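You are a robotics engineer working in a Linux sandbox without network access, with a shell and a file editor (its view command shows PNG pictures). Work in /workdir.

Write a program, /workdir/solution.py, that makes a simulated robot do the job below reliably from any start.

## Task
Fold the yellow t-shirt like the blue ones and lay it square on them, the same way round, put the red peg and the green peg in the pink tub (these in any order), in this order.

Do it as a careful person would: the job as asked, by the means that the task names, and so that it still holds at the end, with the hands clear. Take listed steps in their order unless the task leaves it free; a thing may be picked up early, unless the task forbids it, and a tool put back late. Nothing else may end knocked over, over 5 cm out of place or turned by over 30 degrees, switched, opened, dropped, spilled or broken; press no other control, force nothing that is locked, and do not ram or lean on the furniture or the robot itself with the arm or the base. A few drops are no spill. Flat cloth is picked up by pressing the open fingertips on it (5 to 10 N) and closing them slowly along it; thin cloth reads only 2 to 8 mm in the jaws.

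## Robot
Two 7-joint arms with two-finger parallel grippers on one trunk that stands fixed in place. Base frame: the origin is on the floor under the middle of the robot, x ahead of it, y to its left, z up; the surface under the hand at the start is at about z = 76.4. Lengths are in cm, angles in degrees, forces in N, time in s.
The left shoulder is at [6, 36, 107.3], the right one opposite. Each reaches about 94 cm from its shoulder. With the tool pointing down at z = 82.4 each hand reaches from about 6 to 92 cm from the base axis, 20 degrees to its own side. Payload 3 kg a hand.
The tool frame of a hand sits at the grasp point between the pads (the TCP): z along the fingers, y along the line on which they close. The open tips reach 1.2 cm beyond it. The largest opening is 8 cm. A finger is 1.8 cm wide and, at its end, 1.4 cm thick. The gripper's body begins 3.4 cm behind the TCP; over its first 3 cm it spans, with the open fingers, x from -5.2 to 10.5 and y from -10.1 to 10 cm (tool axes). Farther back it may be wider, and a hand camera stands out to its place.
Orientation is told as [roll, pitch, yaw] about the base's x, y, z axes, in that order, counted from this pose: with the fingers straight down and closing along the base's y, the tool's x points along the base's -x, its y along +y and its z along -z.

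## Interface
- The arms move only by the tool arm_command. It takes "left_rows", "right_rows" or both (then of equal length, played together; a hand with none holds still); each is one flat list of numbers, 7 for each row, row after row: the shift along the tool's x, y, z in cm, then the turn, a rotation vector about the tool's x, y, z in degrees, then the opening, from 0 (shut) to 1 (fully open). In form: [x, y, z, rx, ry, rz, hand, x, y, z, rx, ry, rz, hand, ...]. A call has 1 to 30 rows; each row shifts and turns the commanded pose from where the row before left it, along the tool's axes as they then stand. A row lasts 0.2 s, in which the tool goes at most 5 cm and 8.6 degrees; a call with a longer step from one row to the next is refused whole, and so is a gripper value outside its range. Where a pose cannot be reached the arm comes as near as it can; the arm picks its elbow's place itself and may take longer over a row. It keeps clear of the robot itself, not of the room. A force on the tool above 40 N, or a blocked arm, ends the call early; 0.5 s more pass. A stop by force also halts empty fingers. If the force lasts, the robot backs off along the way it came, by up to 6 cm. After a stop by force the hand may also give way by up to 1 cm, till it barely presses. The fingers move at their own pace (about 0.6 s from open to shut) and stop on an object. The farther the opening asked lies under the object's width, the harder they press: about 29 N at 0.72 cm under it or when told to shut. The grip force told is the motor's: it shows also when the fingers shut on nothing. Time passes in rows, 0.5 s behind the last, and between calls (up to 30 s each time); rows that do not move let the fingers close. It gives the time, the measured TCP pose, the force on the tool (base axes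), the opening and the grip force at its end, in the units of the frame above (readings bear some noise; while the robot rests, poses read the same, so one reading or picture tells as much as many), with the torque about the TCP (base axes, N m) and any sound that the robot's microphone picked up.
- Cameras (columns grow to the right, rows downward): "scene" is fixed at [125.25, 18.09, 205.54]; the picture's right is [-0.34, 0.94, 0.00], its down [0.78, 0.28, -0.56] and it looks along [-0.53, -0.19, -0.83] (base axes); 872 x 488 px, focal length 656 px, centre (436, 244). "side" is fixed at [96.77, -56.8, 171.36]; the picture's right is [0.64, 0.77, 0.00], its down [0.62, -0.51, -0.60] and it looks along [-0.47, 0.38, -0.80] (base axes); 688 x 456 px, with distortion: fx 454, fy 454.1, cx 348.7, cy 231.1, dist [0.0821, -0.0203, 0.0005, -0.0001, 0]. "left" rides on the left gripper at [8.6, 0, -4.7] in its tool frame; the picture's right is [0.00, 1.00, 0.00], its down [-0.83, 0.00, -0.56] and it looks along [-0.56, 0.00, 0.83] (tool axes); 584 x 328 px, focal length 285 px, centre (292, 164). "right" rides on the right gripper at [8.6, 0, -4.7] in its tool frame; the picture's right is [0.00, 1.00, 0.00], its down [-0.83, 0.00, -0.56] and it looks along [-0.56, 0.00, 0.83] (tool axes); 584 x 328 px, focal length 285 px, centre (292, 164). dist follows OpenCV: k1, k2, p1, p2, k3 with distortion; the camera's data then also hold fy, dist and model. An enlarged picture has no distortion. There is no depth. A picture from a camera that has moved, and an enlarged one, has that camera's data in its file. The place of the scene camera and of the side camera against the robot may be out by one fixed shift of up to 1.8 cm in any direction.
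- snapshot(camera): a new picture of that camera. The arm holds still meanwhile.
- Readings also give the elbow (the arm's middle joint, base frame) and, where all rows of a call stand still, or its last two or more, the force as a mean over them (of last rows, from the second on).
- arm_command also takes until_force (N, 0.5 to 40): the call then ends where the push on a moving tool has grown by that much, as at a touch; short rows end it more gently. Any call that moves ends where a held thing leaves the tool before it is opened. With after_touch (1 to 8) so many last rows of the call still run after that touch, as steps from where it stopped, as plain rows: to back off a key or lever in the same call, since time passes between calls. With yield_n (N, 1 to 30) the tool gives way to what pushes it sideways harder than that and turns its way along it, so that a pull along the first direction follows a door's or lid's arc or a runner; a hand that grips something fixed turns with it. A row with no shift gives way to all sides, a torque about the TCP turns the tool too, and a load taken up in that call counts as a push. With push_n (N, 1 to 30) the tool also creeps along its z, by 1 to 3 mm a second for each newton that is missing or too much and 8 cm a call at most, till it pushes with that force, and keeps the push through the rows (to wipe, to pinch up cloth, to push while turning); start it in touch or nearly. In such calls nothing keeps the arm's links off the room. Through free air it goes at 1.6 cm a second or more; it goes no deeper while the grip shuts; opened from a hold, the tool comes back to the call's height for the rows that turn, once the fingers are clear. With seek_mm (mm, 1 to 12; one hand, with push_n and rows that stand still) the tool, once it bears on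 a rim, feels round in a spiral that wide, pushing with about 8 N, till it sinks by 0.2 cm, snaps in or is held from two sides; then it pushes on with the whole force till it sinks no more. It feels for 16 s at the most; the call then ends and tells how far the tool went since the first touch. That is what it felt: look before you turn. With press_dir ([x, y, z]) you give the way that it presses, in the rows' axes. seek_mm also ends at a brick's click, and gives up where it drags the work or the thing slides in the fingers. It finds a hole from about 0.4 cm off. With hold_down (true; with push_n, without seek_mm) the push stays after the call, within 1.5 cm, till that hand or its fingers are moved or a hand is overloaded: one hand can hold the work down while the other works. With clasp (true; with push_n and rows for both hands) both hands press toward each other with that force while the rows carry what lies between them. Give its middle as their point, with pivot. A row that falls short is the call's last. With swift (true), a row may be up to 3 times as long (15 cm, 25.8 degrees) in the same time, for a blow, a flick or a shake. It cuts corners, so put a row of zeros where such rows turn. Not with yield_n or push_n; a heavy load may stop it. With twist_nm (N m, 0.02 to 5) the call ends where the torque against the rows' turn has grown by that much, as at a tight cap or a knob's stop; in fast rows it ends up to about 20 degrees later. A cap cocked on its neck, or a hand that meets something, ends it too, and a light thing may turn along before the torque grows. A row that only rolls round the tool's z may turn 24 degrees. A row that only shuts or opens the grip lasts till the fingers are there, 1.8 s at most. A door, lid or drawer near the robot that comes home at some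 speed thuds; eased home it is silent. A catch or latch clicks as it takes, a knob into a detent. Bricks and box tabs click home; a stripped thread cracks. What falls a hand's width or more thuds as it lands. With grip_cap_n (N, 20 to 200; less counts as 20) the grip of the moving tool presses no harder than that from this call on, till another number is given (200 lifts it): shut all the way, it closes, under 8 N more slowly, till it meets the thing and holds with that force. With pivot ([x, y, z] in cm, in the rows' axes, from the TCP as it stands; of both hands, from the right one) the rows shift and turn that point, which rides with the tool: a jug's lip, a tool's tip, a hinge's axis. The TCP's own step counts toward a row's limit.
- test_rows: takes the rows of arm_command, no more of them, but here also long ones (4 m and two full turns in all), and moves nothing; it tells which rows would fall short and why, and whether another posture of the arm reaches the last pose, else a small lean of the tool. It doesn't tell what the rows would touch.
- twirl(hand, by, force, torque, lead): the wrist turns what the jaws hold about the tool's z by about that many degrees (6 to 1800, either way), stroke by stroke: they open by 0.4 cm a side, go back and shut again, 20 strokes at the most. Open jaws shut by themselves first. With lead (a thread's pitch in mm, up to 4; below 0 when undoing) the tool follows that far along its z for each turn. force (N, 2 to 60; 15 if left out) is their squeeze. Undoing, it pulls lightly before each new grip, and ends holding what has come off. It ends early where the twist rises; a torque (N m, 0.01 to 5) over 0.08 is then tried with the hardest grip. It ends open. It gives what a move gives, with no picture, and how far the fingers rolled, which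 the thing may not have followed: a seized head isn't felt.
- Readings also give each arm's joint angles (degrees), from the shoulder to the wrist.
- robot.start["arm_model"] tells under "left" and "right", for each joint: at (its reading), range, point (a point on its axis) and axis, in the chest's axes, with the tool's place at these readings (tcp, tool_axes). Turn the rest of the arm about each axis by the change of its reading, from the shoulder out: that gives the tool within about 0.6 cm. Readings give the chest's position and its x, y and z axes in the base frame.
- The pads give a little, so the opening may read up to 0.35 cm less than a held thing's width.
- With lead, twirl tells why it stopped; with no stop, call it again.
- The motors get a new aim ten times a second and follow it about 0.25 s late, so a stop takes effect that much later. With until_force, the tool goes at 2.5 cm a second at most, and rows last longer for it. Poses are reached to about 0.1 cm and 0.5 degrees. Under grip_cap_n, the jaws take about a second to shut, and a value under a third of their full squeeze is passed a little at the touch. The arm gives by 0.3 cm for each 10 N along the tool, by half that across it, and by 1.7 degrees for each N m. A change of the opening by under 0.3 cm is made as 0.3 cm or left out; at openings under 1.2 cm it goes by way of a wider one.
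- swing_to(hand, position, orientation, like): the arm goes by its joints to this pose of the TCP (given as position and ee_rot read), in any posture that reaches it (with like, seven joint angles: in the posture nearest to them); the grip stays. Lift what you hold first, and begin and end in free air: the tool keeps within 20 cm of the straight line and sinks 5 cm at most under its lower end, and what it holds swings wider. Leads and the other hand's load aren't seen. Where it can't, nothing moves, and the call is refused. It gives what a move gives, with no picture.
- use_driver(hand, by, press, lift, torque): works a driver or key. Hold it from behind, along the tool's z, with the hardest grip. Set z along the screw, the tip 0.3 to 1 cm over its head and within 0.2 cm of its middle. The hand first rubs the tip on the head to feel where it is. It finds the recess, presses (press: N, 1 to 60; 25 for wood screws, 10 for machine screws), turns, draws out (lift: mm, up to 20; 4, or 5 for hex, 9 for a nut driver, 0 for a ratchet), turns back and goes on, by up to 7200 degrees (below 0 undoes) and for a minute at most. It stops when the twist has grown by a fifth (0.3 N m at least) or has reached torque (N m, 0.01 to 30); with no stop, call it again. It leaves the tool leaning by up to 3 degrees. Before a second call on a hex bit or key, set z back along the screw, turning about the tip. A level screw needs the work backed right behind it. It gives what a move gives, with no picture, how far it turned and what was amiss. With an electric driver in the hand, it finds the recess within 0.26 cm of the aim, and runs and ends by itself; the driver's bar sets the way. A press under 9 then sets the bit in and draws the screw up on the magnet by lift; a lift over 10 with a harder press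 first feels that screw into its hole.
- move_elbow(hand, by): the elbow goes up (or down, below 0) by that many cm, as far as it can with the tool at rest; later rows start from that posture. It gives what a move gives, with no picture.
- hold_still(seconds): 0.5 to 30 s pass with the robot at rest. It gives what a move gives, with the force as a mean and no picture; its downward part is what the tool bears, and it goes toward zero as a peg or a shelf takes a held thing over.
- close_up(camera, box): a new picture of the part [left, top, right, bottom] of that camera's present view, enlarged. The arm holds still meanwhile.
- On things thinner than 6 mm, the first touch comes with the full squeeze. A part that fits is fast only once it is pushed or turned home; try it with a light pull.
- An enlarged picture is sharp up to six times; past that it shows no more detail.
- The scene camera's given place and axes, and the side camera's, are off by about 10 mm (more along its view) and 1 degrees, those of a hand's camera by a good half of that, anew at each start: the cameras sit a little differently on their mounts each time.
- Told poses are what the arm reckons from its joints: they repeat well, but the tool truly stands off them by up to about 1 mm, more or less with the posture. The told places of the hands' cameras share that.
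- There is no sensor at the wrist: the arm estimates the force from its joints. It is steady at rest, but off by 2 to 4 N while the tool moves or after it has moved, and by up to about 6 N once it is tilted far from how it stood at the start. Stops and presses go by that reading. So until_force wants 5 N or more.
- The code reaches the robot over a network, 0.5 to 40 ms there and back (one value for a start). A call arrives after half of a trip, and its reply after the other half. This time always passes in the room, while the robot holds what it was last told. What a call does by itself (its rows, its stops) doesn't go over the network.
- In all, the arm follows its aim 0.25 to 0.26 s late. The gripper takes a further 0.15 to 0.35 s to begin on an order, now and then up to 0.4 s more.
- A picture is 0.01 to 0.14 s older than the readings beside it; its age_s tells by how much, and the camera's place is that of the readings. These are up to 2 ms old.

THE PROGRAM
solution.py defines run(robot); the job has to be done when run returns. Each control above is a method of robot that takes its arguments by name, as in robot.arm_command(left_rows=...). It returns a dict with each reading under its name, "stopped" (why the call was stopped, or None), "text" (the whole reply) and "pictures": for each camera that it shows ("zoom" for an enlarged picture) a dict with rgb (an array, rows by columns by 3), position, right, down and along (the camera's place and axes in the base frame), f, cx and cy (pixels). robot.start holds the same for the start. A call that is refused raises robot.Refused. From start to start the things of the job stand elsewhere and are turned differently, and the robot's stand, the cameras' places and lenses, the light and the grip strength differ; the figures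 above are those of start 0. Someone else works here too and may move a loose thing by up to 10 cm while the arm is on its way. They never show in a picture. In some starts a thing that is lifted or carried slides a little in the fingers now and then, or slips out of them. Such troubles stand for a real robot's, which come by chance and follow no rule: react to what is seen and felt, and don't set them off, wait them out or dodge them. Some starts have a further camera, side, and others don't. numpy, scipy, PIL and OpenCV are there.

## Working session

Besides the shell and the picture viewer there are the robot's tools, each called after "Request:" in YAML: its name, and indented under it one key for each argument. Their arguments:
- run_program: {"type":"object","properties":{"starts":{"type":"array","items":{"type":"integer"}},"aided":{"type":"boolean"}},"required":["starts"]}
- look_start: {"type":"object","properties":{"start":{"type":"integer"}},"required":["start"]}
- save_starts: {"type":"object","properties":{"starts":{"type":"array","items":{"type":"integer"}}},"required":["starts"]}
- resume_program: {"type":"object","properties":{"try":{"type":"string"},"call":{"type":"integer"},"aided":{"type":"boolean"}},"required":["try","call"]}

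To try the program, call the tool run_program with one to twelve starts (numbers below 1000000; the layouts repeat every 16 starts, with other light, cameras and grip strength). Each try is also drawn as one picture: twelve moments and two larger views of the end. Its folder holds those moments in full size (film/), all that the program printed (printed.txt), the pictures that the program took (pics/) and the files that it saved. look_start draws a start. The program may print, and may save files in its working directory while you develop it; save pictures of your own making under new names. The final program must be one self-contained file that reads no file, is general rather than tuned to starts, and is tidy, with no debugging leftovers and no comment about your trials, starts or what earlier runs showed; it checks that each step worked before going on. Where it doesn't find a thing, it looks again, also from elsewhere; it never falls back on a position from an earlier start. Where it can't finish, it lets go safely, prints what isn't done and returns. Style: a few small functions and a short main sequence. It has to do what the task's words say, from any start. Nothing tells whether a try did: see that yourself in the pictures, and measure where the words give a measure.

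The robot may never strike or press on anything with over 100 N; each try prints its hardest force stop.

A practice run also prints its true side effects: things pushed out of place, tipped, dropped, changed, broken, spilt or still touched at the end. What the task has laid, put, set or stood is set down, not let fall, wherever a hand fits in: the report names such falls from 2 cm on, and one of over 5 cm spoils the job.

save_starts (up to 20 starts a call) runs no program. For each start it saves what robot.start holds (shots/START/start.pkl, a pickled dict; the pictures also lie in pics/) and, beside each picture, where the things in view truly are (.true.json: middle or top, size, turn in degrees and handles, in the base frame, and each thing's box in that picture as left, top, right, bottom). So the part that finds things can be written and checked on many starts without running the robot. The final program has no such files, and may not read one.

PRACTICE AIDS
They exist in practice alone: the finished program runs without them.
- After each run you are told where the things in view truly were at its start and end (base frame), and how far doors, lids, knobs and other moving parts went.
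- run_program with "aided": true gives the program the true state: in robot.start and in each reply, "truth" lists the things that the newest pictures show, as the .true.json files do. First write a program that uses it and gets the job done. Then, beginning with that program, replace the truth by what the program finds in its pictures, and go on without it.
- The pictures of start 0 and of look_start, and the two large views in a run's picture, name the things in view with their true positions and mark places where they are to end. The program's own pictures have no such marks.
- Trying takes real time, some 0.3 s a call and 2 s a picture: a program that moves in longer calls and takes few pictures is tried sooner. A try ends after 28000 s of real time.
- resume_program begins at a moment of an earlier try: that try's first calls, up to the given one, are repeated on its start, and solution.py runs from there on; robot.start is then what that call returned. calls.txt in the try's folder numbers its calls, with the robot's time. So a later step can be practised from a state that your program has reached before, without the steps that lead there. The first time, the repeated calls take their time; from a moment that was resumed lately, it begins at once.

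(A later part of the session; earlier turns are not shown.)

```bash
cd /workdir; ls; cat core.py; cat dev.py; cat solution.py
```

```text
__pycache__
core.py
dev.py
lib.py
mont.py
pics
runs
sheet.py
shots
solution.py
start0
v
vis.py
import cv2
import numpy as np
from scipy import ndimage
from scipy.optimize import least_squares
from scipy.spatial.transform import Rotation
from dev import log, save

HANDS = ("left", "right")
SIDE = {"left": 1, "right": -1}
SHOULDER = {hand: np.array([6.0, 36.0 * SIDE[hand], 107.3]) for hand in HANDS}
TABLE = 76.4
TIP = 1.2
CELL = 0.25
ORIGIN = np.array([10.0, -110.0])
GRID = ORIGIN + CELL * np.stack(np.mgrid[:380, :800], -1)
HALF = np.array([(0, 1.7), (2.7, 1.3), (5.2, 0), (14.1, 4.6), (25.3, 11.4), (20.8, 19.8), (16.6, 18.7), (15.5, 41), (0, 41)])
OUTLINE = np.vstack([HALF, HALF[-2:0:-1] * (-1, 1)])

def unit(v):
    return np.asarray(v, float) / (np.linalg.norm(v) + 1e-9)
def heading(v):
    return np.degrees(np.arctan2(v[1], v[0]))
def toward(a):
    return np.array([np.cos(np.radians(a)), np.sin(np.radians(a))])
def wrap(a, period=360):
    return (a + period / 2) % period - period / 2
def at(xy, h):
    return np.array([xy[0], xy[1], TABLE + h])
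def axes(roll=0, pitch=0, yaw=0):
    return Rotation.from_euler("xyz", [roll, pitch, yaw], degrees=True).as_matrix() @ np.diag([-1.0, 1.0, -1.0])
def leaned(hand, point, yaw):
    out = point[:2] - SHOULDER[hand][:2]
    for lean in np.radians(np.arange(0, 64, 2)):
        if np.hypot(np.linalg.norm(out) - 22.8 * np.sin(lean + 0.4), point[2] + 22.8 * np.cos(lean + 0.4) - SHOULDER[hand][2]) < 69:
            break
    lean = min(lean, np.radians(14 + 5 * max(0, point[2] - TABLE - 2)))
    return Rotation.from_rotvec(lean * np.append(toward(heading(out) - 90), 0)).as_matrix() @ axes(yaw=yaw)

class Arms:
    def __init__(self, robot):
        self.robot, self.state = robot, robot.start
        self.grip = {h: 0.0 if self.state[h + "_opening"] < 1.2 else min(1.0, self.state[h + "_opening"] / 8) for h in HANDS}
    def position(self, hand):
        return np.array(self.state[hand + "_position"])
    def axes(self, hand):
        return axes(*self.state[hand + "_ee_rot"])
    def send(self, rows, **options):
        for first in range(0, len(next(iter(rows.values()))), 30):
            flat = {h + "_rows": np.ravel(r[first:first + 30]).tolist() for h, r in rows.items()}
            self.state = self.robot.arm_command(**flat, **options)
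            self.grip.update({h: flat[h + "_rows"][-1] for h in rows})
            if self.state["stopped"]:
                return False
        return True
    def follow(self, legs, **options):
        """legs: list of dicts hand -> (point, yaw or axes), with 'step' and 'grip'."""
        hands = [h for h in HANDS if any(h in leg for leg in legs)]
        now = {h: (self.position(h), self.axes(h)) for h in hands}
        rows, grip = {h: [] for h in hands}, dict(self.grip)
        for leg in legs:
            goal = dict(now)
            for h in hands:
                if h in leg:
                    p, R = leg[h]
                    goal[h] = (np.asarray(p, float), leaned(h, p, R) if np.ndim(R) == 0 else R)
                    grip[h] = leg.get("grip", grip[h])
            turn = {h: Rotation.from_matrix(now[h][1].T @ goal[h][1]).as_rotvec(degrees=True) for h in hands}
            n = int(max(max(np.linalg.norm(goal[h][0] - now[h][0]) / leg.get("step", 4.8), np.linalg.norm(turn[h]) / 8.4) for h in hands)) + 1
            for h in hands:
                R, shift = now[h][1], (goal[h][0] - now[h][0]) / n
                for _ in range(n):
                    rows[h].append([*(R.T @ shift), *(turn[h] / n), grip[h]])
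                    R = R @ Rotation.from_rotvec(turn[h] / n, degrees=True).as_matrix()
            now = goal
        return self.send(rows, **options)
    def jaws(self, hands, opening, **options):
        return self.send({h: [[0] * 6 + [opening]] for h in hands}, **options)
    def picture(self, camera):
        return self.robot.snapshot(camera=camera)["pictures"][camera]

def project(p, P):
    d = P - p["position"]
    z = np.maximum(d @ p["along"], 1e-3)
    return np.stack([p["cx"] + p["f"] * (d @ p["right"]) / z, p["cy"] + p["f"] * (d @ p["down"]) / z], -1)
def plan_view(p, h=0.3, fingers=True):
    uv = project(p, np.dstack([GRID, np.full(GRID.shape[:2], TABLE + h)])).astype(np.float32) - 0.5
    rgb = p["rgb"].copy()
    if fingers:
        rgb[232:, :215] = rgb[232:, 370:] = 0
    return cv2.remap(rgb, uv[..., 0], uv[..., 1], cv2.INTER_LINEAR)
def hsv(rgb):
    return np.moveaxis(cv2.cvtColor(cv2.GaussianBlur(rgb, (0, 0), 0.8).astype(np.float32) / 255, cv2.COLOR_RGB2HSV), -1, 0)
def largest(mask, clean=3):
    mask = cv2.morphologyEx(mask.astype(np.uint8), cv2.MORPH_OPEN, np.ones((clean, clean)))
    n, labels, stats, _ = cv2.connectedComponentsWithStats(mask)
    return ndimage.binary_fill_holes(labels == 1 + np.argmax(stats[1:, 4])) if n > 1 else mask > 0
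def yellow(rgb):
    h, s, v = hsv(rgb)
    return largest((h > 31) & (h < 58) & (s * h / 60 / (1.001 - s) > 0.85) & (v > 0.1))
def blue(rgb):
    h, s, v = hsv(rgb)
    return largest((h > 180) & (h < 212) & (s > 0.33) & (v > 0.12))
def view_pose(xy, height, yaw=0, lean=26):
    R = axes(0, lean, yaw)
    return at(xy, height) - R @ (8.6, 0, -4.7), R
def cell(xy):
    return np.round((np.asarray(xy) - ORIGIN) / CELL).astype(int)
def placed(points, neck, angle):
    """Shirt coordinates (across, down from the neck) to the table; angle is the collar's heading."""
    points = np.asarray(points, float)
    return neck + points[..., :1] * toward(angle + 90) - points[..., 1:] * toward(angle)
def match(mask, top, bottom):
    """Best pose of the strip of the outline between two distances from the neck."""
    k = 2; res = CELL * k
    r0, c0 = np.maximum(np.argwhere(mask).min(0) - 80, 0); r1, c1 = np.argwhere(mask).max(0) + 80
    small = cv2.resize(mask[r0:r1, c0:c1].astype(np.float32), None, fx=1 / k, fy=1 / k, interpolation=cv2.INTER_AREA)
    mid = (top + bottom) / 2; n = 44
    shape = np.zeros((2 * n + 1, 2 * n + 1), np.uint8)
    cv2.fillPoly(shape, [np.round(((OUTLINE - (0, mid)) / res + n) * 16).astype(np.int32)], 1, shift=4)
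    d = (ndimage.distance_transform_edt(shape) - ndimage.distance_transform_edt(1 - shape)) * res
    v, u = (np.mgrid[:2 * n + 1, :2 * n + 1] - n) * res; v = v + mid
    w = np.where(d > 0, np.where(d < 2.5, 1, .15), np.where(d > -2.5, -1., 0)) * (v > top) * (v < bottom) * (abs(u) < (15 if top < 0 else 19))
    w = np.where(w > 0, w / w[w > 0].sum(), w / -w[w < 0].sum()).astype(np.float32)
    best = (-1,)
    for a in range(0, 360, 4):
        M = cv2.getRotationMatrix2D((n, n), a + 180, 1)
        sc = cv2.filter2D(small, -1, cv2.warpAffine(w, M, w.shape), borderType=cv2.BORDER_CONSTANT)
        _, s, _, (c, r) = cv2.minMaxLoc(sc)
        if s > best[0]:
            centre = ORIGIN + CELL * (np.array([r0, c0]) + k * np.array([r, c]) + (k - 1) / 2)
            best = (s, centre + mid * toward(a), a)
    return best
def show(name, rgb, mask=None, polys=(), pts=(), centre=None):
    im = rgb.copy()
    if mask is not None:
        cv2.drawContours(im, cv2.findContours(mask.astype(np.uint8), 0, 1)[0], -1, (0, 255, 0), 1)
        if centre is None and mask.any(): centre = GRID[mask].mean(0)
    for p in polys: cv2.polylines(im, [cell(p)[:, ::-1].astype(np.int32)], True, (0, 0, 255), 1)
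    for p in pts: cv2.circle(im, tuple(int(v) for v in cell(p[:2])[::-1]), 3, (255, 0, 0), -1)
    if centre is not None:
        r, c = cell(centre); im = np.pad(im, ((150, 150), (150, 150), (0, 0)))[r + 20:r + 280, c:c + 300]
    save(name, im)

def corrected(p, mount):
    B = np.column_stack([p["right"], p["down"], p["along"]])
    C = B @ Rotation.from_rotvec(mount[3:], degrees=True).as_matrix()
    return {**p, "position": p["position"] + B @ mount[:3], "right": C[:, 0], "down": C[:, 1], "along": C[:, 2]}
def on_plane(p, uv, h=0.0):
    uv = np.asarray(uv, float)
    ray = p["along"] + (uv[..., :1] - p["cx"]) / p["f"] * p["right"] + (uv[..., 1:] - p["cy"]) / p["f"] * p["down"]
    return (p["position"] + ray * (TABLE + h - p["position"][2]) / ray[..., 2:])[..., :2]
def pattern(p):
    rgb = plan_view(p, 0)
    grey = np.log(rgb[..., 1].astype(np.float32) + 8)
    h, s, v = hsv(rgb)
    cloth = cv2.morphologyEx(((s < 0.33) & (v > 0.25)).astype(np.uint8), cv2.MORPH_CLOSE, np.ones((15, 15)))
    fine = cv2.GaussianBlur(grey, (0, 0), 1) - cv2.GaussianBlur(grey, (0, 0), 5)
    return fine, cv2.erode(cloth & (rgb.max(2) > 0), np.ones((19, 19)))
def calibrate(pictures, full=False):
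    views, ties = [pattern(p) for p in pictures], []
    for a in range(len(views)):
        for b in range(a):
            both = views[a][1] & views[b][1]
            corners = cv2.goodFeaturesToTrack(views[a][0], 70, 0.003, 12, mask=both)
            for c, r in ([] if corners is None else corners[:, 0].astype(int)):
                window = views[b][0][max(r - 21, 0):r + 22, max(c - 21, 0):c + 22]
                if window.shape != (43, 43): continue
                fit = cv2.matchTemplate(window, views[a][0][r - 9:r + 10, c - 9:c + 10], cv2.TM_CCOEFF_NORMED)
                _, score, _, spot = cv2.minMaxLoc(cv2.resize(fit, None, fx=5, fy=5, interpolation=cv2.INTER_CUBIC))
                if score > 0.7:
                    moved = GRID[r, c] + CELL * ((np.array(spot[::-1]) - 2) / 5 - 12)
                    ties.append((a, b, *project(pictures[a], at(GRID[r, c], 0)), *project(pictures[b], at(moved, 0))))
    ties = np.array(ties)
    def misfit(mount):
        cameras, errors = [corrected(p, mount) for p in pictures], [0.5 * mount]
        for a, b in np.unique(ties[:, :2], axis=0).astype(int):
            pair = ties[(ties[:, 0] == a) & (ties[:, 1] == b)]
            spots = np.insert(on_plane(cameras[a], pair[:, 2:4]), 2, TABLE, axis=1)
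            errors.append((project(cameras[b], spots) - pair[:, 4:]).ravel())
        return np.concatenate(errors)
    mount = least_squares(misfit, np.zeros(6), loss="soft_l1", f_scale=0.6).x
    mount = least_squares(misfit, mount, loss="cauchy", f_scale=0.6).x
    return (mount, len(ties), np.median(abs(misfit(0 * mount))), np.median(abs(misfit(mount)))) if full else mount
"""Practice harness: logs calls and the truth, saves debug pictures."""
import os, time, builtins, json, cv2, numpy as np
np.set_printoptions(precision=1, suppress=True)
_log = open('log.txt', 'a')
def log(*a, **k): builtins.print(*a, file=_log, flush=True)
def start_no():
    import re
    return int(re.search(r'start(\d+)', os.getcwd()).group(1))
count = [0]
def save(name, rgb):
    count[0] += 1; cv2.imwrite(f'd{count[0]:02d}_{name}.png', np.ascontiguousarray(rgb[:, :, ::-1]))
class Spy:
    def __init__(s, robot):
        s.r = robot; s.start = robot.start; s.Refused = robot.Refused; s.t0 = time.time(); s.n = 0; s.truth = robot.start.get('truth')
    def __getattr__(s, name):
        def call(**kw):
            r = getattr(s.r, name)(**kw); s.n += 1
            if name in ('snapshot', 'close_up'):
                s.truth = r.get('truth') or s.truth
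                y = [t for t in r.get('truth') or [] if t['name'] == 'yellow t-shirt']
                log(f'#{s.n} {name} {kw}', *([y[0]['own_corners'], y[0]['neck'], y[0]['lies_open'], y[0]['top_z']] if y else []))
                if r.get('truth'): json.dump(r['truth'], open(f'truth{s.n:03d}.json', 'w'))
            elif 't' in r:
                hs = [h for h in ('left', 'right') if h + '_rows' in kw or kw.get('hand') == h]
                log(f"#{s.n} t={r['t']} real {time.time() - s.t0:.0f}", *[f"{h[0]}{len(kw.get(h + '_rows', [])) // 7}: {np.array(r[h+'_position'])} {np.round(r[h+'_ee_rot'])} F{r[h+'_force'][2]} o{r[h+'_opening']}" for h in hs], {k: v for k, v in kw.items() if 'rows' not in k} or '', r['stopped'] or '', *[l for l in r['text'].split('\n') if (':' not in l[:24] or 'sound' in l or 'short' in l) and 'joints allow' not in l])
            return r
        return call
import sys; sys.path.insert(0, '/workdir')
from core import *
import dev
def look(arms, xy, hand='right'):
    o = 'left' if hand == 'right' else 'right'
    arms.follow([{h: (arms.position(h) + (0, 0, max(0, TABLE + 14 - arms.position(h)[2])), arms.axes(h)) for h in HANDS},
                 {hand: view_pose(xy, 62), o: (at((40, xy[1] + 58 * SIDE[o]), 35), 0), 'grip': 1}])
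    rgb = plan_view(arms.picture(hand)); return rgb, yellow(rgb)
def near_yaw(hand, xy, closing):
    mid = heading(xy - SHOULDER[hand][:2])
    return mid + wrap(closing - 90 - mid, 180)
def pinch(arms, spots, g=.45):
    arms.follow([{**{h: (at(p, 10), axes(yaw=y)) for h, (p, y) in spots.items()}, 'grip': g}, {h: (at(p, 3.2), axes(yaw=y)) for h, (p, y) in spots.items()}])
    arms.send({h: [[0, 0, .4, 0, 0, 0, g]] * 2 + [[0] * 6 + [g]] + [[0] * 7] for h in spots}, push_n=7)
def tips(mask):
    P = GRID[mask]; H = cv2.convexHull(P.astype(np.float32))[:, 0]
    D = np.linalg.norm(H[:, None] - H, axis=2); i, j = np.unravel_index(D.argmax(), D.shape)
    out = []
    for t in sorted([H[i], H[j]], key=lambda p: -p[1]):
        d = unit(P[np.linalg.norm(P - t, axis=1) < 6].mean(0) - t); out.append((t + 2.5 * d, heading(d)))
    return out
def trail(arms, edge, yl):
    p = arms.position('right'); x = edge + 18
    arms.follow([{'right': (at(p, 45), arms.axes('right'))}, {'right': (at((x, yl - 64), 52), 0)}])
    arms.follow([{'right': (at((x, yl - 9), 4), 0)}])
    arms.jaws(['right'], .7)
def spread(arms, spots, edge, yc, span, drop, away):
    Y = {h: y for h, (p, y) in spots.items()}
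    line = heading(spots['left'][0] - spots['right'][0]) - 90
    Y = {h: Y[h] - wrap(line) for h in Y}
    def both(x, h, **k): return {**{n: (at((x, yc + SIDE[n] * span / 2), h), Y[n]) for n in HANDS}, **k}
    a, b = (edge + 2, edge + 5 + drop) if away else (edge + 9 + drop, edge + 6)
    arms.follow([{h: (at(p, 25), y) for h, (p, y) in spots.items()}, both((a + b) / 2, drop + 8), both(a, drop + 6)])
    arms.picture('left'); arms.picture('right'); arms.picture('scene')
    arms.follow([both(a, drop + 2), both(b, 3, step=4)])
    arms.jaws(HANDS, .5)
def run(robot):
    robot = dev.Spy(robot); arms = Arms(robot); k = dev.start_no()
    T = {t['name']: t for t in robot.start['truth']}
    pile = np.array(T['washing board']['centre'][:2]); edge = pile[0] - 25; yl = pile[1] - 12; yc = yl - 28
    C = {'left': pile + (-8, 32), 'right': np.array([edge + 18, yc - 3])}
    for yaw, hgt, lean in ((0, 62, 26), (-60, 32, 30), (60, 32, 30), (0, 26, 0)):
        arms.follow([{h: view_pose(C[h] - (0 if lean else 14, 0), hgt, yaw * SIDE[h], lean) for h in HANDS}])
        arms.picture('left'); arms.picture('right')
    p = np.array(T['yellow t-shirt']['centre'][:2]) + ((0, 0), (-4, 0), (0, 4), (0, -4))[k % 4]
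    arms.follow([{'right': (at(p, 20), 0), 'left': (at((40, yl + 30), 35), 0), 'grip': .5}, {'right': (at(p, 4.6), 0)}])
    arms.jaws(['right'], 0)
    trail(arms, edge, yl)
    c = np.array([edge + 18, yc])
    rgb, m = look(arms, c); t = tips(m); show('a', rgb, m, pts=[t[1][0]])
    pinch(arms, {'right': (t[1][0], near_yaw('right', t[1][0], t[1][1] + 90))})
    trail(arms, edge, yl)
    rgb, m = look(arms, c); t = tips(m); show('b', rgb, m, pts=[t[0][0], t[1][0]])
    spots = {h: (p, near_yaw(h, p, a + 90)) for h, (p, a) in zip(HANDS, t)}
    pinch(arms, spots)
    spread(arms, spots, edge, yc - 2, np.linalg.norm(t[0][0] - t[1][0]) + 1, 30, True)
    rgb, m = look(arms, c)
    up, low = match(m, -3, 12), match(m, 28, 44); log('match', up, low)
    pts = placed([(-12.5, 6.3), (12.5, 6.3)], *up[1:]) if up[0] > low[0] else placed([(-13, 38.3), (13, 38.3)], *low[1:])
    a = (up if up[0] > low[0] else low)[2]
    show('c', rgb, m, [placed(OUTLINE, *max(up, low, key=lambda s: s[0])[1:])], pts)
    pts = sorted(pts, key=lambda p: -p[1]); line = heading(pts[0] - pts[1])
    spots = {h: (p, line + (180 if h == 'left' else 0) - (360 if h == 'left' else 0)) for h, p in zip(HANDS, pts)}
    pinch(arms, spots)
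    spread(arms, spots, edge, yc, np.linalg.norm(pts[0] - pts[1]), 37, k % 2)
    rgb, m = look(arms, c + (5, 0)); show('d', rgb, m)
    robot.close_up(camera='right', box=[120, 20, 464, 250])
```

```bash
cd /workdir; cat mont.py sheet.py vis.py; ls runs; ls runs/005_start3; cat runs/005_start3/calls.txt | cut -c1-200
```

```text
import cv2, sys, numpy as np
def mont(files, out, cols=2, w=None, label=True):
    ims=[cv2.imread(f) if isinstance(f,str) else f for f in files]
    w=w or max(i.shape[1] for i in ims)
    ims=[cv2.resize(i,(w,int(i.shape[0]*w/i.shape[1])),interpolation=cv2.INTER_AREA if i.shape[1]>w else cv2.INTER_CUBIC) for i in ims]
    if label:
        for i,f in zip(ims,files):
            if isinstance(f,str): cv2.putText(i,f.split('/')[-1][:-4],(3,14),0,.5,(255,255,255),1,cv2.LINE_AA)
    rows=[]
    for k in range(0,len(ims),cols):
        r=ims[k:k+cols]; h=max(i.shape[0] for i in r)
        row=np.zeros((h,w*cols,3),np.uint8)
        for j,i in enumerate(r): row[:i.shape[0],j*w:(j+1)*w]=i
        rows.append(row)
    cv2.imwrite(out,np.vstack(rows))
if __name__=='__main__':
    mont(sys.argv[3:],'/workdir/v/m.png',int(sys.argv[1]),int(sys.argv[2]))
import sys, glob, cv2, re, numpy as np
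from mont import mont
# sheet.py RUN width cols [starts|all] [pattern]
run, w, cols = sys.argv[1], int(sys.argv[2]), int(sys.argv[3])
want = sys.argv[4].split(',') if len(sys.argv) > 4 and sys.argv[4] != 'all' else None
pat = sys.argv[5] if len(sys.argv) > 5 else '.'
ims = []
for d in sorted(glob.glob(f'/workdir/runs/{run}_*'), key=lambda d: int(re.search(r'start(\d+)', d).group(1))):
    k = re.search(r'start(\d+)', d).group(1)
    if want and k not in want: continue
    for f in sorted(glob.glob(d + '/d[0-9]*.png')):
        if not re.search(pat, f.split('/')[-1]): continue
        im = cv2.imread(f); im = cv2.resize(im, (w, im.shape[0] * w // im.shape[1]), interpolation=cv2.INTER_AREA)
        t = k + ' ' + f.split('/')[-1][1:-4]
        cv2.putText(im, t, (2, 12), 0, .45, (0, 0, 0), 3, cv2.LINE_AA); cv2.putText(im, t, (2, 12), 0, .45, (255, 255, 255), 1, cv2.LINE_AA); ims.append(im)
mont(ims, '/workdir/v/m.png', cols, w)
import json, cv2, numpy as np
def load(f):
    p = json.load(open(f[:-4] + '.json')); p = {k: (np.array(v) if isinstance(v, list) else v) for k, v in p.items()}
    p['rgb'] = cv2.imread(f)[:, :, ::-1].copy(); return p
def project(p, P):
    d = np.asarray(P, float) - p['position']; z = d @ p['along']
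    return np.stack([p['cx'] + p['f'] * (d @ p['right']) / z, p['cy'] + p['f'] * (d @ p['down']) / z], -1)
def top(p, x0, x1, y0, y1, res=.1, z=76.6):
    X, Y = np.meshgrid(np.arange(x0, x1, res), np.arange(y0, y1, res), indexing='ij')
    uv = project(p, np.stack([X, Y, 0 * X + z], -1)).astype(np.float32) - .5
    return cv2.remap(p['rgb'], uv[..., 0], uv[..., 1], cv2.INTER_CUBIC)
def grid(im, x0, y0, res, step=5):
    im = im.copy()
    for x in range(int(np.ceil(x0 / step) * step), int(x0 + im.shape[0] * res), step):
        r = int((x - x0) / res); im[r, ::4] = 0; cv2.putText(im, str(x), (0, r), 0, .4, (0, 0, 255), 1)
    for y in range(int(np.ceil(y0 / step) * step), int(y0 + im.shape[1] * res), step):
        c = int((y - y0) / res); im[::4, c] = 0; cv2.putText(im, str(y), (c, 10), 0, .4, (0, 0, 255), 1)
    return im
002_start0
003_start0
003_start1
003_start4
003_start7
004_start1
004_start2
004_start3
004_start4
005_start0
005_start1
005_start12
005_start13
005_start14
005_start2
005_start3
005_start4
005_start5
005_start6
005_start7
005_start9
calls.txt
d01_a.png
d02_b.png
d03_c.png
d04_d.png
film
film.png
log.txt
pics
printed.txt
solution.py
truth002.json
truth003.json
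truth005.json
truth006.json
truth008.json
truth009.json
truth011.json
truth012.json
truth019.json
truth026.json
truth030.json
truth031.json
truth032.json
truth036.json
truth040.json
truth041.json
truth042.json
truth046.json
truth047.json
1 3.3 s arm_command
2 3.3 s snapshot
3 3.3 s snapshot
4 5.7 s arm_command
5 5.7 s snapshot
6 5.8 s snapshot
7 9.4 s arm_command
8 9.5 s snapshot
9 9.5 s snapshot
10 11.6 s arm_command
11 11.6 s snapshot
12 11.7 s snapshot
13 15.3 s arm_command
14 20.9 s arm_command
15 24.0 s arm_command
16 28.5 s arm_command
17 30.4 s arm_command
18 34.1 s arm_command
19 34.1 s snapshot
20 37.7 s arm_command
21 40.6 s arm_command
22 44.5 s arm_command
23 48.2 s arm_command
24 50.2 s arm_command
25 54.1 s arm_command
26 54.2 s snapshot
27 58.0 s arm_command
28 60.7 s arm_command
29 64.6 s arm_command
30 64.6 s snapshot
31 64.6 s snapshot
32 64.6 s snapshot
33 68.3 s arm_command
34 70.6 s arm_command
35 74.3 s arm_command
36 74.3 s snapshot
37 78.8 s arm_command
38 81.7 s arm_command
39 86.0 s arm_command
40 86.0 s snapshot
41 86.0 s snapshot
42 86.0 s snapshot
43 90.3 s arm_command
44 92.2 s arm_command
45 95.8 s arm_command
46 95.8 s snapshot
47 95.9 s close_up
```

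View /workdir/start0/pics/000_scene.png

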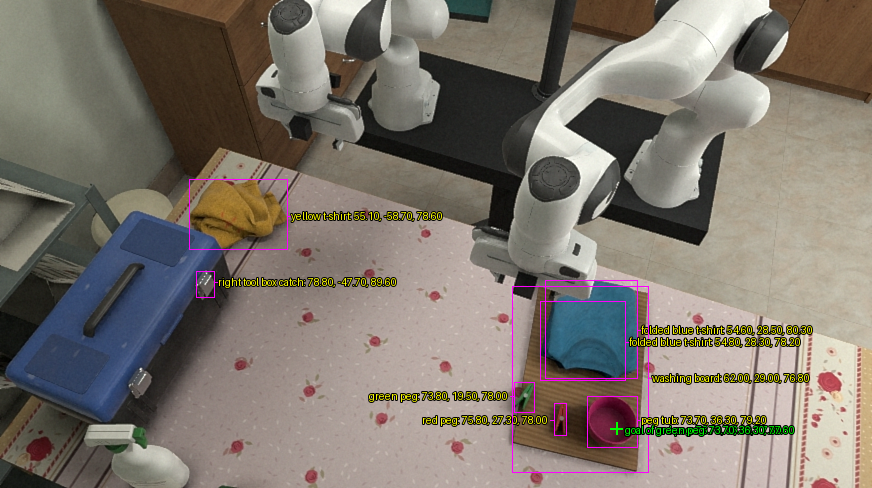

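```bash
cd /workdir; python3 sheet.py 005 250 8; cat runs/005_start3/log.txt; cat runs/005_start3/truth036.json
```

```text
#1 t=3.3 real 5 l12: [ 54.6  62.  130.4] [-0. 26.  0.] F0.4 o8.01 r12: [ 55.8 -13.  130.4] [ 0. 26.  0.] F-0.5 o8.01   left joints allow a turn about the tool's z of: [180.0, -160.0] right joints allow a turn about the tool's z of: [90.0, -250.0]
#2 snapshot {'camera': 'left'} [[41.5, -59.7, 76.7], [46.9, -56.6, 76.6], [49.9, -63.3, 76.5], [41.8, -45.9, 76.6]] [51.0, -53.6, 76.6] 0.22 82.9
#3 snapshot {'camera': 'right'} [[41.5, -59.7, 76.7], [46.9, -56.6, 76.6], [49.9, -63.3, 76.5], [41.8, -45.9, 76.6]] [51.0, -53.6, 76.6] 0.22 82.9
#4 t=5.7 real 10 l8: [ 51.5  57.7 100.1] [  0.  30. -60.] F-0.3 o8.01 r8: [ 52.4  -8.5 100. ] [ 0. 30. 60.] F-0.6 o8.01   left joints allow a turn about the tool's z of: [150.0, -170.0] right joints allow a turn about the tool's z of: [140.0, -220.0]
#5 snapshot {'camera': 'left'} [[41.5, -59.7, 76.7], [46.9, -56.6, 76.6], [49.9, -63.3, 76.5], [41.8, -45.9, 76.6]] [51.0, -53.6, 76.6] 0.22 82.9
#6 snapshot {'camera': 'right'} [[41.5, -59.7, 76.7], [46.9, -56.6, 76.6], [49.9, -63.3, 76.5], [41.8, -45.9, 76.6]] [51.0, -53.6, 76.6] 0.22 82.9
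#7 t=9.4 real 17 l15: [ 51.5  66.5 100. ] [ 0. 30. 60.] F1.3 o8.01 r15: [ 52.5 -17.5 100. ] [ -0.  30. -60.] F-0.6 o8.01   left joints allow a turn about the tool's z of: [230.0, -110.0] right joints allow a turn about the tool's z of: [60.0, -260.0]
#8 snapshot {'camera': 'left'} [[41.5, -59.7, 76.7], [46.9, -56.6, 76.6], [49.9, -63.3, 76.5], [41.8, -45.9, 76.6]] [51.0, -53.6, 76.6] 0.22 82.9
#9 snapshot {'camera': 'right'} [[41.5, -59.7, 76.7], [46.9, -56.6, 76.6], [49.9, -63.3, 76.5], [41.8, -45.9, 76.6]] [51.0, -53.6, 76.6] 0.22 82.9
#10 t=11.6 real 21 l8: [43.6 62.  97.7] [ 0. -0. -0.] F0.4 o8.01 r8: [ 44.6 -12.9  97.7] [-0. -0.  0.] F-0.6 o8.01   left joints allow a turn about the tool's z of: [180.0, -150.0] right joints allow a turn about the tool's z of: [90.0, -240.0]
#11 snapshot {'camera': 'left'} [[41.5, -59.7, 76.7], [46.9, -56.6, 76.6], [49.9, -63.3, 76.5], [41.8, -45.9, 76.6]] [51.0, -53.6, 76.6] 0.22 82.9
#12 snapshot {'camera': 'right'} [[41.5, -59.7, 76.7], [46.9, -56.6, 76.6], [49.9, -63.3, 76.5], [41.8, -45.9, 76.6]] [51.0, -53.6, 76.6] 0.22 82.9
#13 t=15.3 real 38 l15: [ 40.1  47.9 111.3] [ 0. -0.  0.] F-0.4 o3.99 r15: [ 46.2 -61.2  80.9] [ 0. -0. -0.] F1.4 o3.99   left joints allow a turn about the tool's z of: [250.0, -200.0] right joints allow a turn about the tool's z of: [190.0, -220.0]
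#14 t=20.9 real 123 r1: [ 46.3 -61.2  80.9] [ 0. -0. -0.] F0.2 o0.69   right joints allow a turn about the tool's z of: [190.0, -220.0]
#15 t=24.0 real 182 r13: [ 50.1 -45.9 128.3] [-0. -0. -0.] F-0.2 o0.66   right joints allow a turn about the tool's z of: [130.0, -250.0]
#16 t=28.5 real 263 r16: [49.8  9.2 80.7] [0. 0. 0.] F1.0 o0.69   right joints allow a turn about the tool's z of: [100.0, -290.0]
#17 t=30.4 real 288 r1: [49.8  9.2 80.7] [ 0.  0. -0.] F1.0 o5.58   right joints allow a turn about the tool's z of: [100.0, -290.0]
#18 t=34.1 real 307 l13: [ 40.   47.9 111.4] [ 0. -0.  0.] F-0.5 o8.01 r13: [ 55.9 -10.2 130.3] [ 0. 26.  0.] F0.9 o7.98   left joints allow a turn about the tool's z of: [250.0, -200.0] right joints allow a turn about the tool's z of: [90.0, -250.0]
#19 snapshot {'camera': 'right'} [[42.7, -9.5, 76.6], [50.7, -0.7, 79.9], [52.6, -6.6, 79.6], [44.1, -20.4, 77.0]] [52.3, -8.9, 77.2] 0.3 83.0
#20 t=37.7 real 316 r12: [ 45.8 -18.4  79.7] [ 0.  0. 56.] F1.2 o3.66   right joints allow a turn about the tool's z of: [200.0, -220.0]
#21 t=40.6 real 350 r4: [ 45.8 -18.4  78. ] [ 0.  0. 56.] F7.7 o0.33 {'push_n': 7}  right joints allow a turn about the tool's z of: [200.0, -220.0]
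#22 t=44.5 real 399 r17: [ 49.7 -46.  128.2] [ 0. -0. -0.] F-0.4 o0.33   right joints allow a turn about the tool's z of: [140.0, -250.0]
#23 t=48.2 real 439 r16: [49.7  9.1 80.5] [ 0.  0. -0.] F-2.5 o0.3   right joints allow a turn about the tool's z of: [100.0, -290.0]
#24 t=50.2 real 459 r1: [49.7  9.1 80.5] [0. 0. 0.] F-0.2 o5.55   right joints allow a turn about the tool's z of: [100.0, -290.0]
#25 t=54.1 real 474 l13: [ 40.   48.1 111.4] [-0.  0.  0.] F1.1 o8.01 r13: [ 55.7  -9.9 130.3] [ 0. 26.  0.] F0.1 o7.95   left joints allow a turn about the tool's z of: [250.0, -200.0] right joints allow a turn about the tool's z of: [0.0, 0.0]
#26 snapshot {'camera': 'right'} [[53.8, -15.4, 76.6], [56.0, -30.2, 76.6], [54.7, -34.5, 76.9], [47.3, 9.7, 77.6]] [44.7, -11.4, 78.8] 0.4 80.1
#27 t=58.0 real 485 l14: [50.2  8.3 79.5] [  0.   0. -52.] F1.4 o3.57 r14: [ 56.9 -32.7  79.7] [ 1.  0. 94.] F-1.8 o3.6   left joints allow a turn about the tool's z of: [230.0, -180.0] right joints allow a turn about the tool's z of: [250.0, -160.0]
#28 t=60.7 real 520 l4: [50.3  8.3 78. ] [ -0.   0. -52.] F7.1 o0.45 r4: [ 57.  -32.6  77.9] [ 0.  0. 94.] F6.3 o0.3 {'push_n': 7}  left joints allow a turn about the tool's z of: [230.0, -180.0] right joints allow a turn about the tool's z of: [250.0, -160.0]
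#29 t=64.6 real 565 l13: [ 34.    9.2 112.1] [  0.   0. -61.] F-0.3 o0.45 r13: [ 34.1 -33.1 112.2] [ 0. -0. 84.] F-1.1 o0.3   left joints allow a turn about the tool's z of: [250.0, -190.0] right joints allow a turn about the tool's z of: [260.0, -190.0]
#30 snapshot {'camera': 'left'} [[37.4, 4.2, 81.0], [37.0, -25.9, 80.3], [34.0, -34.8, 109.6], [32.6, 11.7, 112.3]] [31.6, -10.2, 101.4] 0.19 112.8
#31 snapshot {'camera': 'right'} [[37.0, 4.2, 81.0], [36.6, -25.9, 80.3], [34.0, -34.8, 109.6], [32.6, 11.7, 112.3]] [31.5, -10.2, 101.5] 0.19 112.8
#32 snapshot {'camera': 'scene'} [[36.7, 4.2, 80.9], [36.1, -25.9, 80.3], [34.0, -34.8, 109.6], [32.6, 11.7, 112.3]] [31.3, -10.2, 101.5] 0.19 112.8
#33 t=68.3 real 619 l12: [67.   9.2 79.4] [  0.   0. -61.] F-0.3 o0.45 r12: [ 66.9 -33.2  79.5] [-0.  0. 84.] F0.3 o0.3   left joints allow a turn about the tool's z of: [200.0, -180.0] right joints allow a turn about the tool's z of: [230.0, -160.0]
#34 t=70.6 real 641 l1: [66.9  9.3 79.3] [  0.   0. -61.] F0.7 o4.05 r1: [ 66.8 -33.2  79.5] [-0.  0. 84.] F0.2 o3.99   left joints allow a turn about the tool's z of: [200.0, -180.0] right joints allow a turn about the tool's z of: [230.0, -160.0]
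#35 t=74.3 real 655 l14: [ 40.   48.  111.3] [-0.  0.  0.] F1.1 o8.01 r14: [ 55.6 -10.1 130.4] [ 0. 26. -0.] F-0.5 o8.01   left joints allow a turn about the tool's z of: [250.0, -200.0] right joints allow a turn about the tool's z of: [80.0, -250.0]
#36 snapshot {'camera': 'right'} [[38.8, 5.2, 77.3], [37.6, -26.5, 76.7], [64.9, -35.0, 76.8], [65.1, 11.8, 77.6]] [57.4, -10.2, 77.0] 0.71 79.4
match (0.678556501865387, array([37.7, -7. ]), 172) (0.8529338836669922, array([ 80. , -13.6]), 356)
#37 t=78.8 real 664 l14: [42.9  2.1 79.5] [  0.   0. -94.] F1.0 o3.57 r14: [ 40.9 -24.   79.7] [ 0.  0. 86.] F-0.9 o3.63   left joints allow a turn about the tool's z of: [200.0, -210.0] right joints allow a turn about the tool's z of: [230.0, -190.0]
#38 t=81.7 real 688 l4: [42.9  2.  77.8] [  0.   0. -94.] F8.9 o0.0 r4: [ 41.  -24.   77.9] [ 0.  0. 86.] F5.0 o0.0 {'push_n': 7}  left joints allow a turn about the tool's z of: [200.0, -210.0] right joints allow a turn about the tool's z of: [230.0, -190.0]
#39 t=86.0 real 700 l15: [ 34.2   3.1 119.1] [ -0.  -0. -90.] F-1.0 o0.0 r15: [ 34.2 -22.9 119.1] [ 0.  0. 90.] F-0.1 o0.0   left joints allow a turn about the tool's z of: [170.0, -220.0] right joints allow a turn about the tool's z of: [250.0, -210.0]
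#40 snapshot {'camera': 'left'} [[38.8, 5.2, 77.2], [37.6, -26.5, 76.7], [64.9, -35.0, 76.8], [65.1, 11.8, 77.6]] [57.4, -10.2, 77.0] 0.71 79.4
#41 snapshot {'camera': 'right'} [[38.8, 5.2, 77.2], [37.6, -26.5, 76.7], [64.9, -35.0, 76.8], [65.1, 11.8, 77.6]] [57.4, -10.2, 77.0] 0.71 79.4
#42 snapshot {'camera': 'scene'} [[38.8, 5.2, 77.2], [37.6, -26.5, 76.7], [64.9, -35.0, 76.8], [65.1, 11.8, 77.6]] [57.4, -10.2, 77.0] 0.71 79.4
#43 t=90.3 real 711 l15: [74.   3.  79.5] [ -0.   0. -90.] F1.0 o0.0 r15: [ 73.9 -23.   79.4] [ 0.  0. 90.] F-0.3 o0.0   left joints allow a turn about the tool's z of: [160.0, -200.0] right joints allow a turn about the tool's z of: [220.0, -160.0]
#44 t=92.2 real 714 l1: [73.9  3.1 79.4] [ -0.   0. -90.] F0.8 o3.99 r1: [ 73.9 -23.   79.4] [ 0.  0. 90.] F-0.1 o3.99   left joints allow a turn about the tool's z of: [160.0, -200.0] right joints allow a turn about the tool's z of: [220.0, -160.0]
#45 t=95.8 real 722 l16: [ 45.   41.1 108.1] [ -0.  -0. -14.] F0.5 o8.01 r16: [ 63.1 -12.4 122.8] [ 3. 22. 18.] F-0.4 o8.01   right hand out of reach, approached as far as the arm can: row 14 (row 14: the arm is stretched; short by 1.6 cm and 3.0 degrees) left joints allow a turn about the tool's z of: [240.0, -190.0] right joints allow a turn about the tool's z of: [110.0, -220.0]
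#46 snapshot {'camera': 'right'} [[38.8, 5.2, 77.2], [37.6, -26.5, 76.7], [64.9, -35.0, 76.8], [65.1, 11.8, 77.6]] [57.4, -10.2, 77.0] 0.71 79.4
#47 close_up {'camera': 'right', 'box': [120, 20, 464, 250]} [[38.8, 5.2, 77.2], [37.6, -26.5, 76.7], [64.9, -35.0, 76.8], [65.1, 11.8, 77.6]] [57.4, -10.2, 77.0] 0.71 79.4
[{"name": "yellow t-shirt", "centre": [57.8, -11.0, 76.9], "corners": [[67.2, 12.5, 77.0], [38.8, 5.2, 77.3], [37.6, -26.5, 76.7], [67.2, -35.2, 78.1]], "top_z": 79.4, "own_corners": [[38.8, 5.2, 77.3], [37.6, -26.5, 76.7], [64.9, -35.0, 76.8], [65.1, 11.8, 77.6]], "lies_open": 0.71, "neck": [57.4, -10.2, 77.0]}, {"name": "red peg", "centre": [70.5, 26.5, 78.0], "size": [6.0, 1.9, 1.6], "yaw": 0.0, "tilt": 0, "foot_top_z": [77.2, 78.8]}, {"name": "pink tub", "top": [70.5, 36.0, 77.6], "size": [7.2, 7.2], "yaw": -90.0}, {"name": "green peg", "centre": [70.5, 21.5, 78.0], "size": [6.0, 1.9, 1.6], "yaw": 0.0, "tilt": 0, "foot_top_z": [77.2, 78.8]}, {"name": "folded blue t-shirt", "centre": [49.6, 30.5, 80.3], "size": [18.9, 22.9, 2.1], "yaw": -89.0, "tilt": 0, "foot_top_z": [79.3, 81.4]}, {"name": "folded blue t-shirt", "centre": [49.5, 29.7, 78.2], "size": [18.9, 22.9, 2.1], "yaw": -91.0, "tilt": 0, "foot_top_z": [77.0, 79.4]}, {"name": "washing board", "centre": [57.0, 30.0, 76.8], "size": [24.0, 40.0, 0.8], "yaw": -90.0, "tilt": 0, "foot_top_z": [76.4, 77.2]}]
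```

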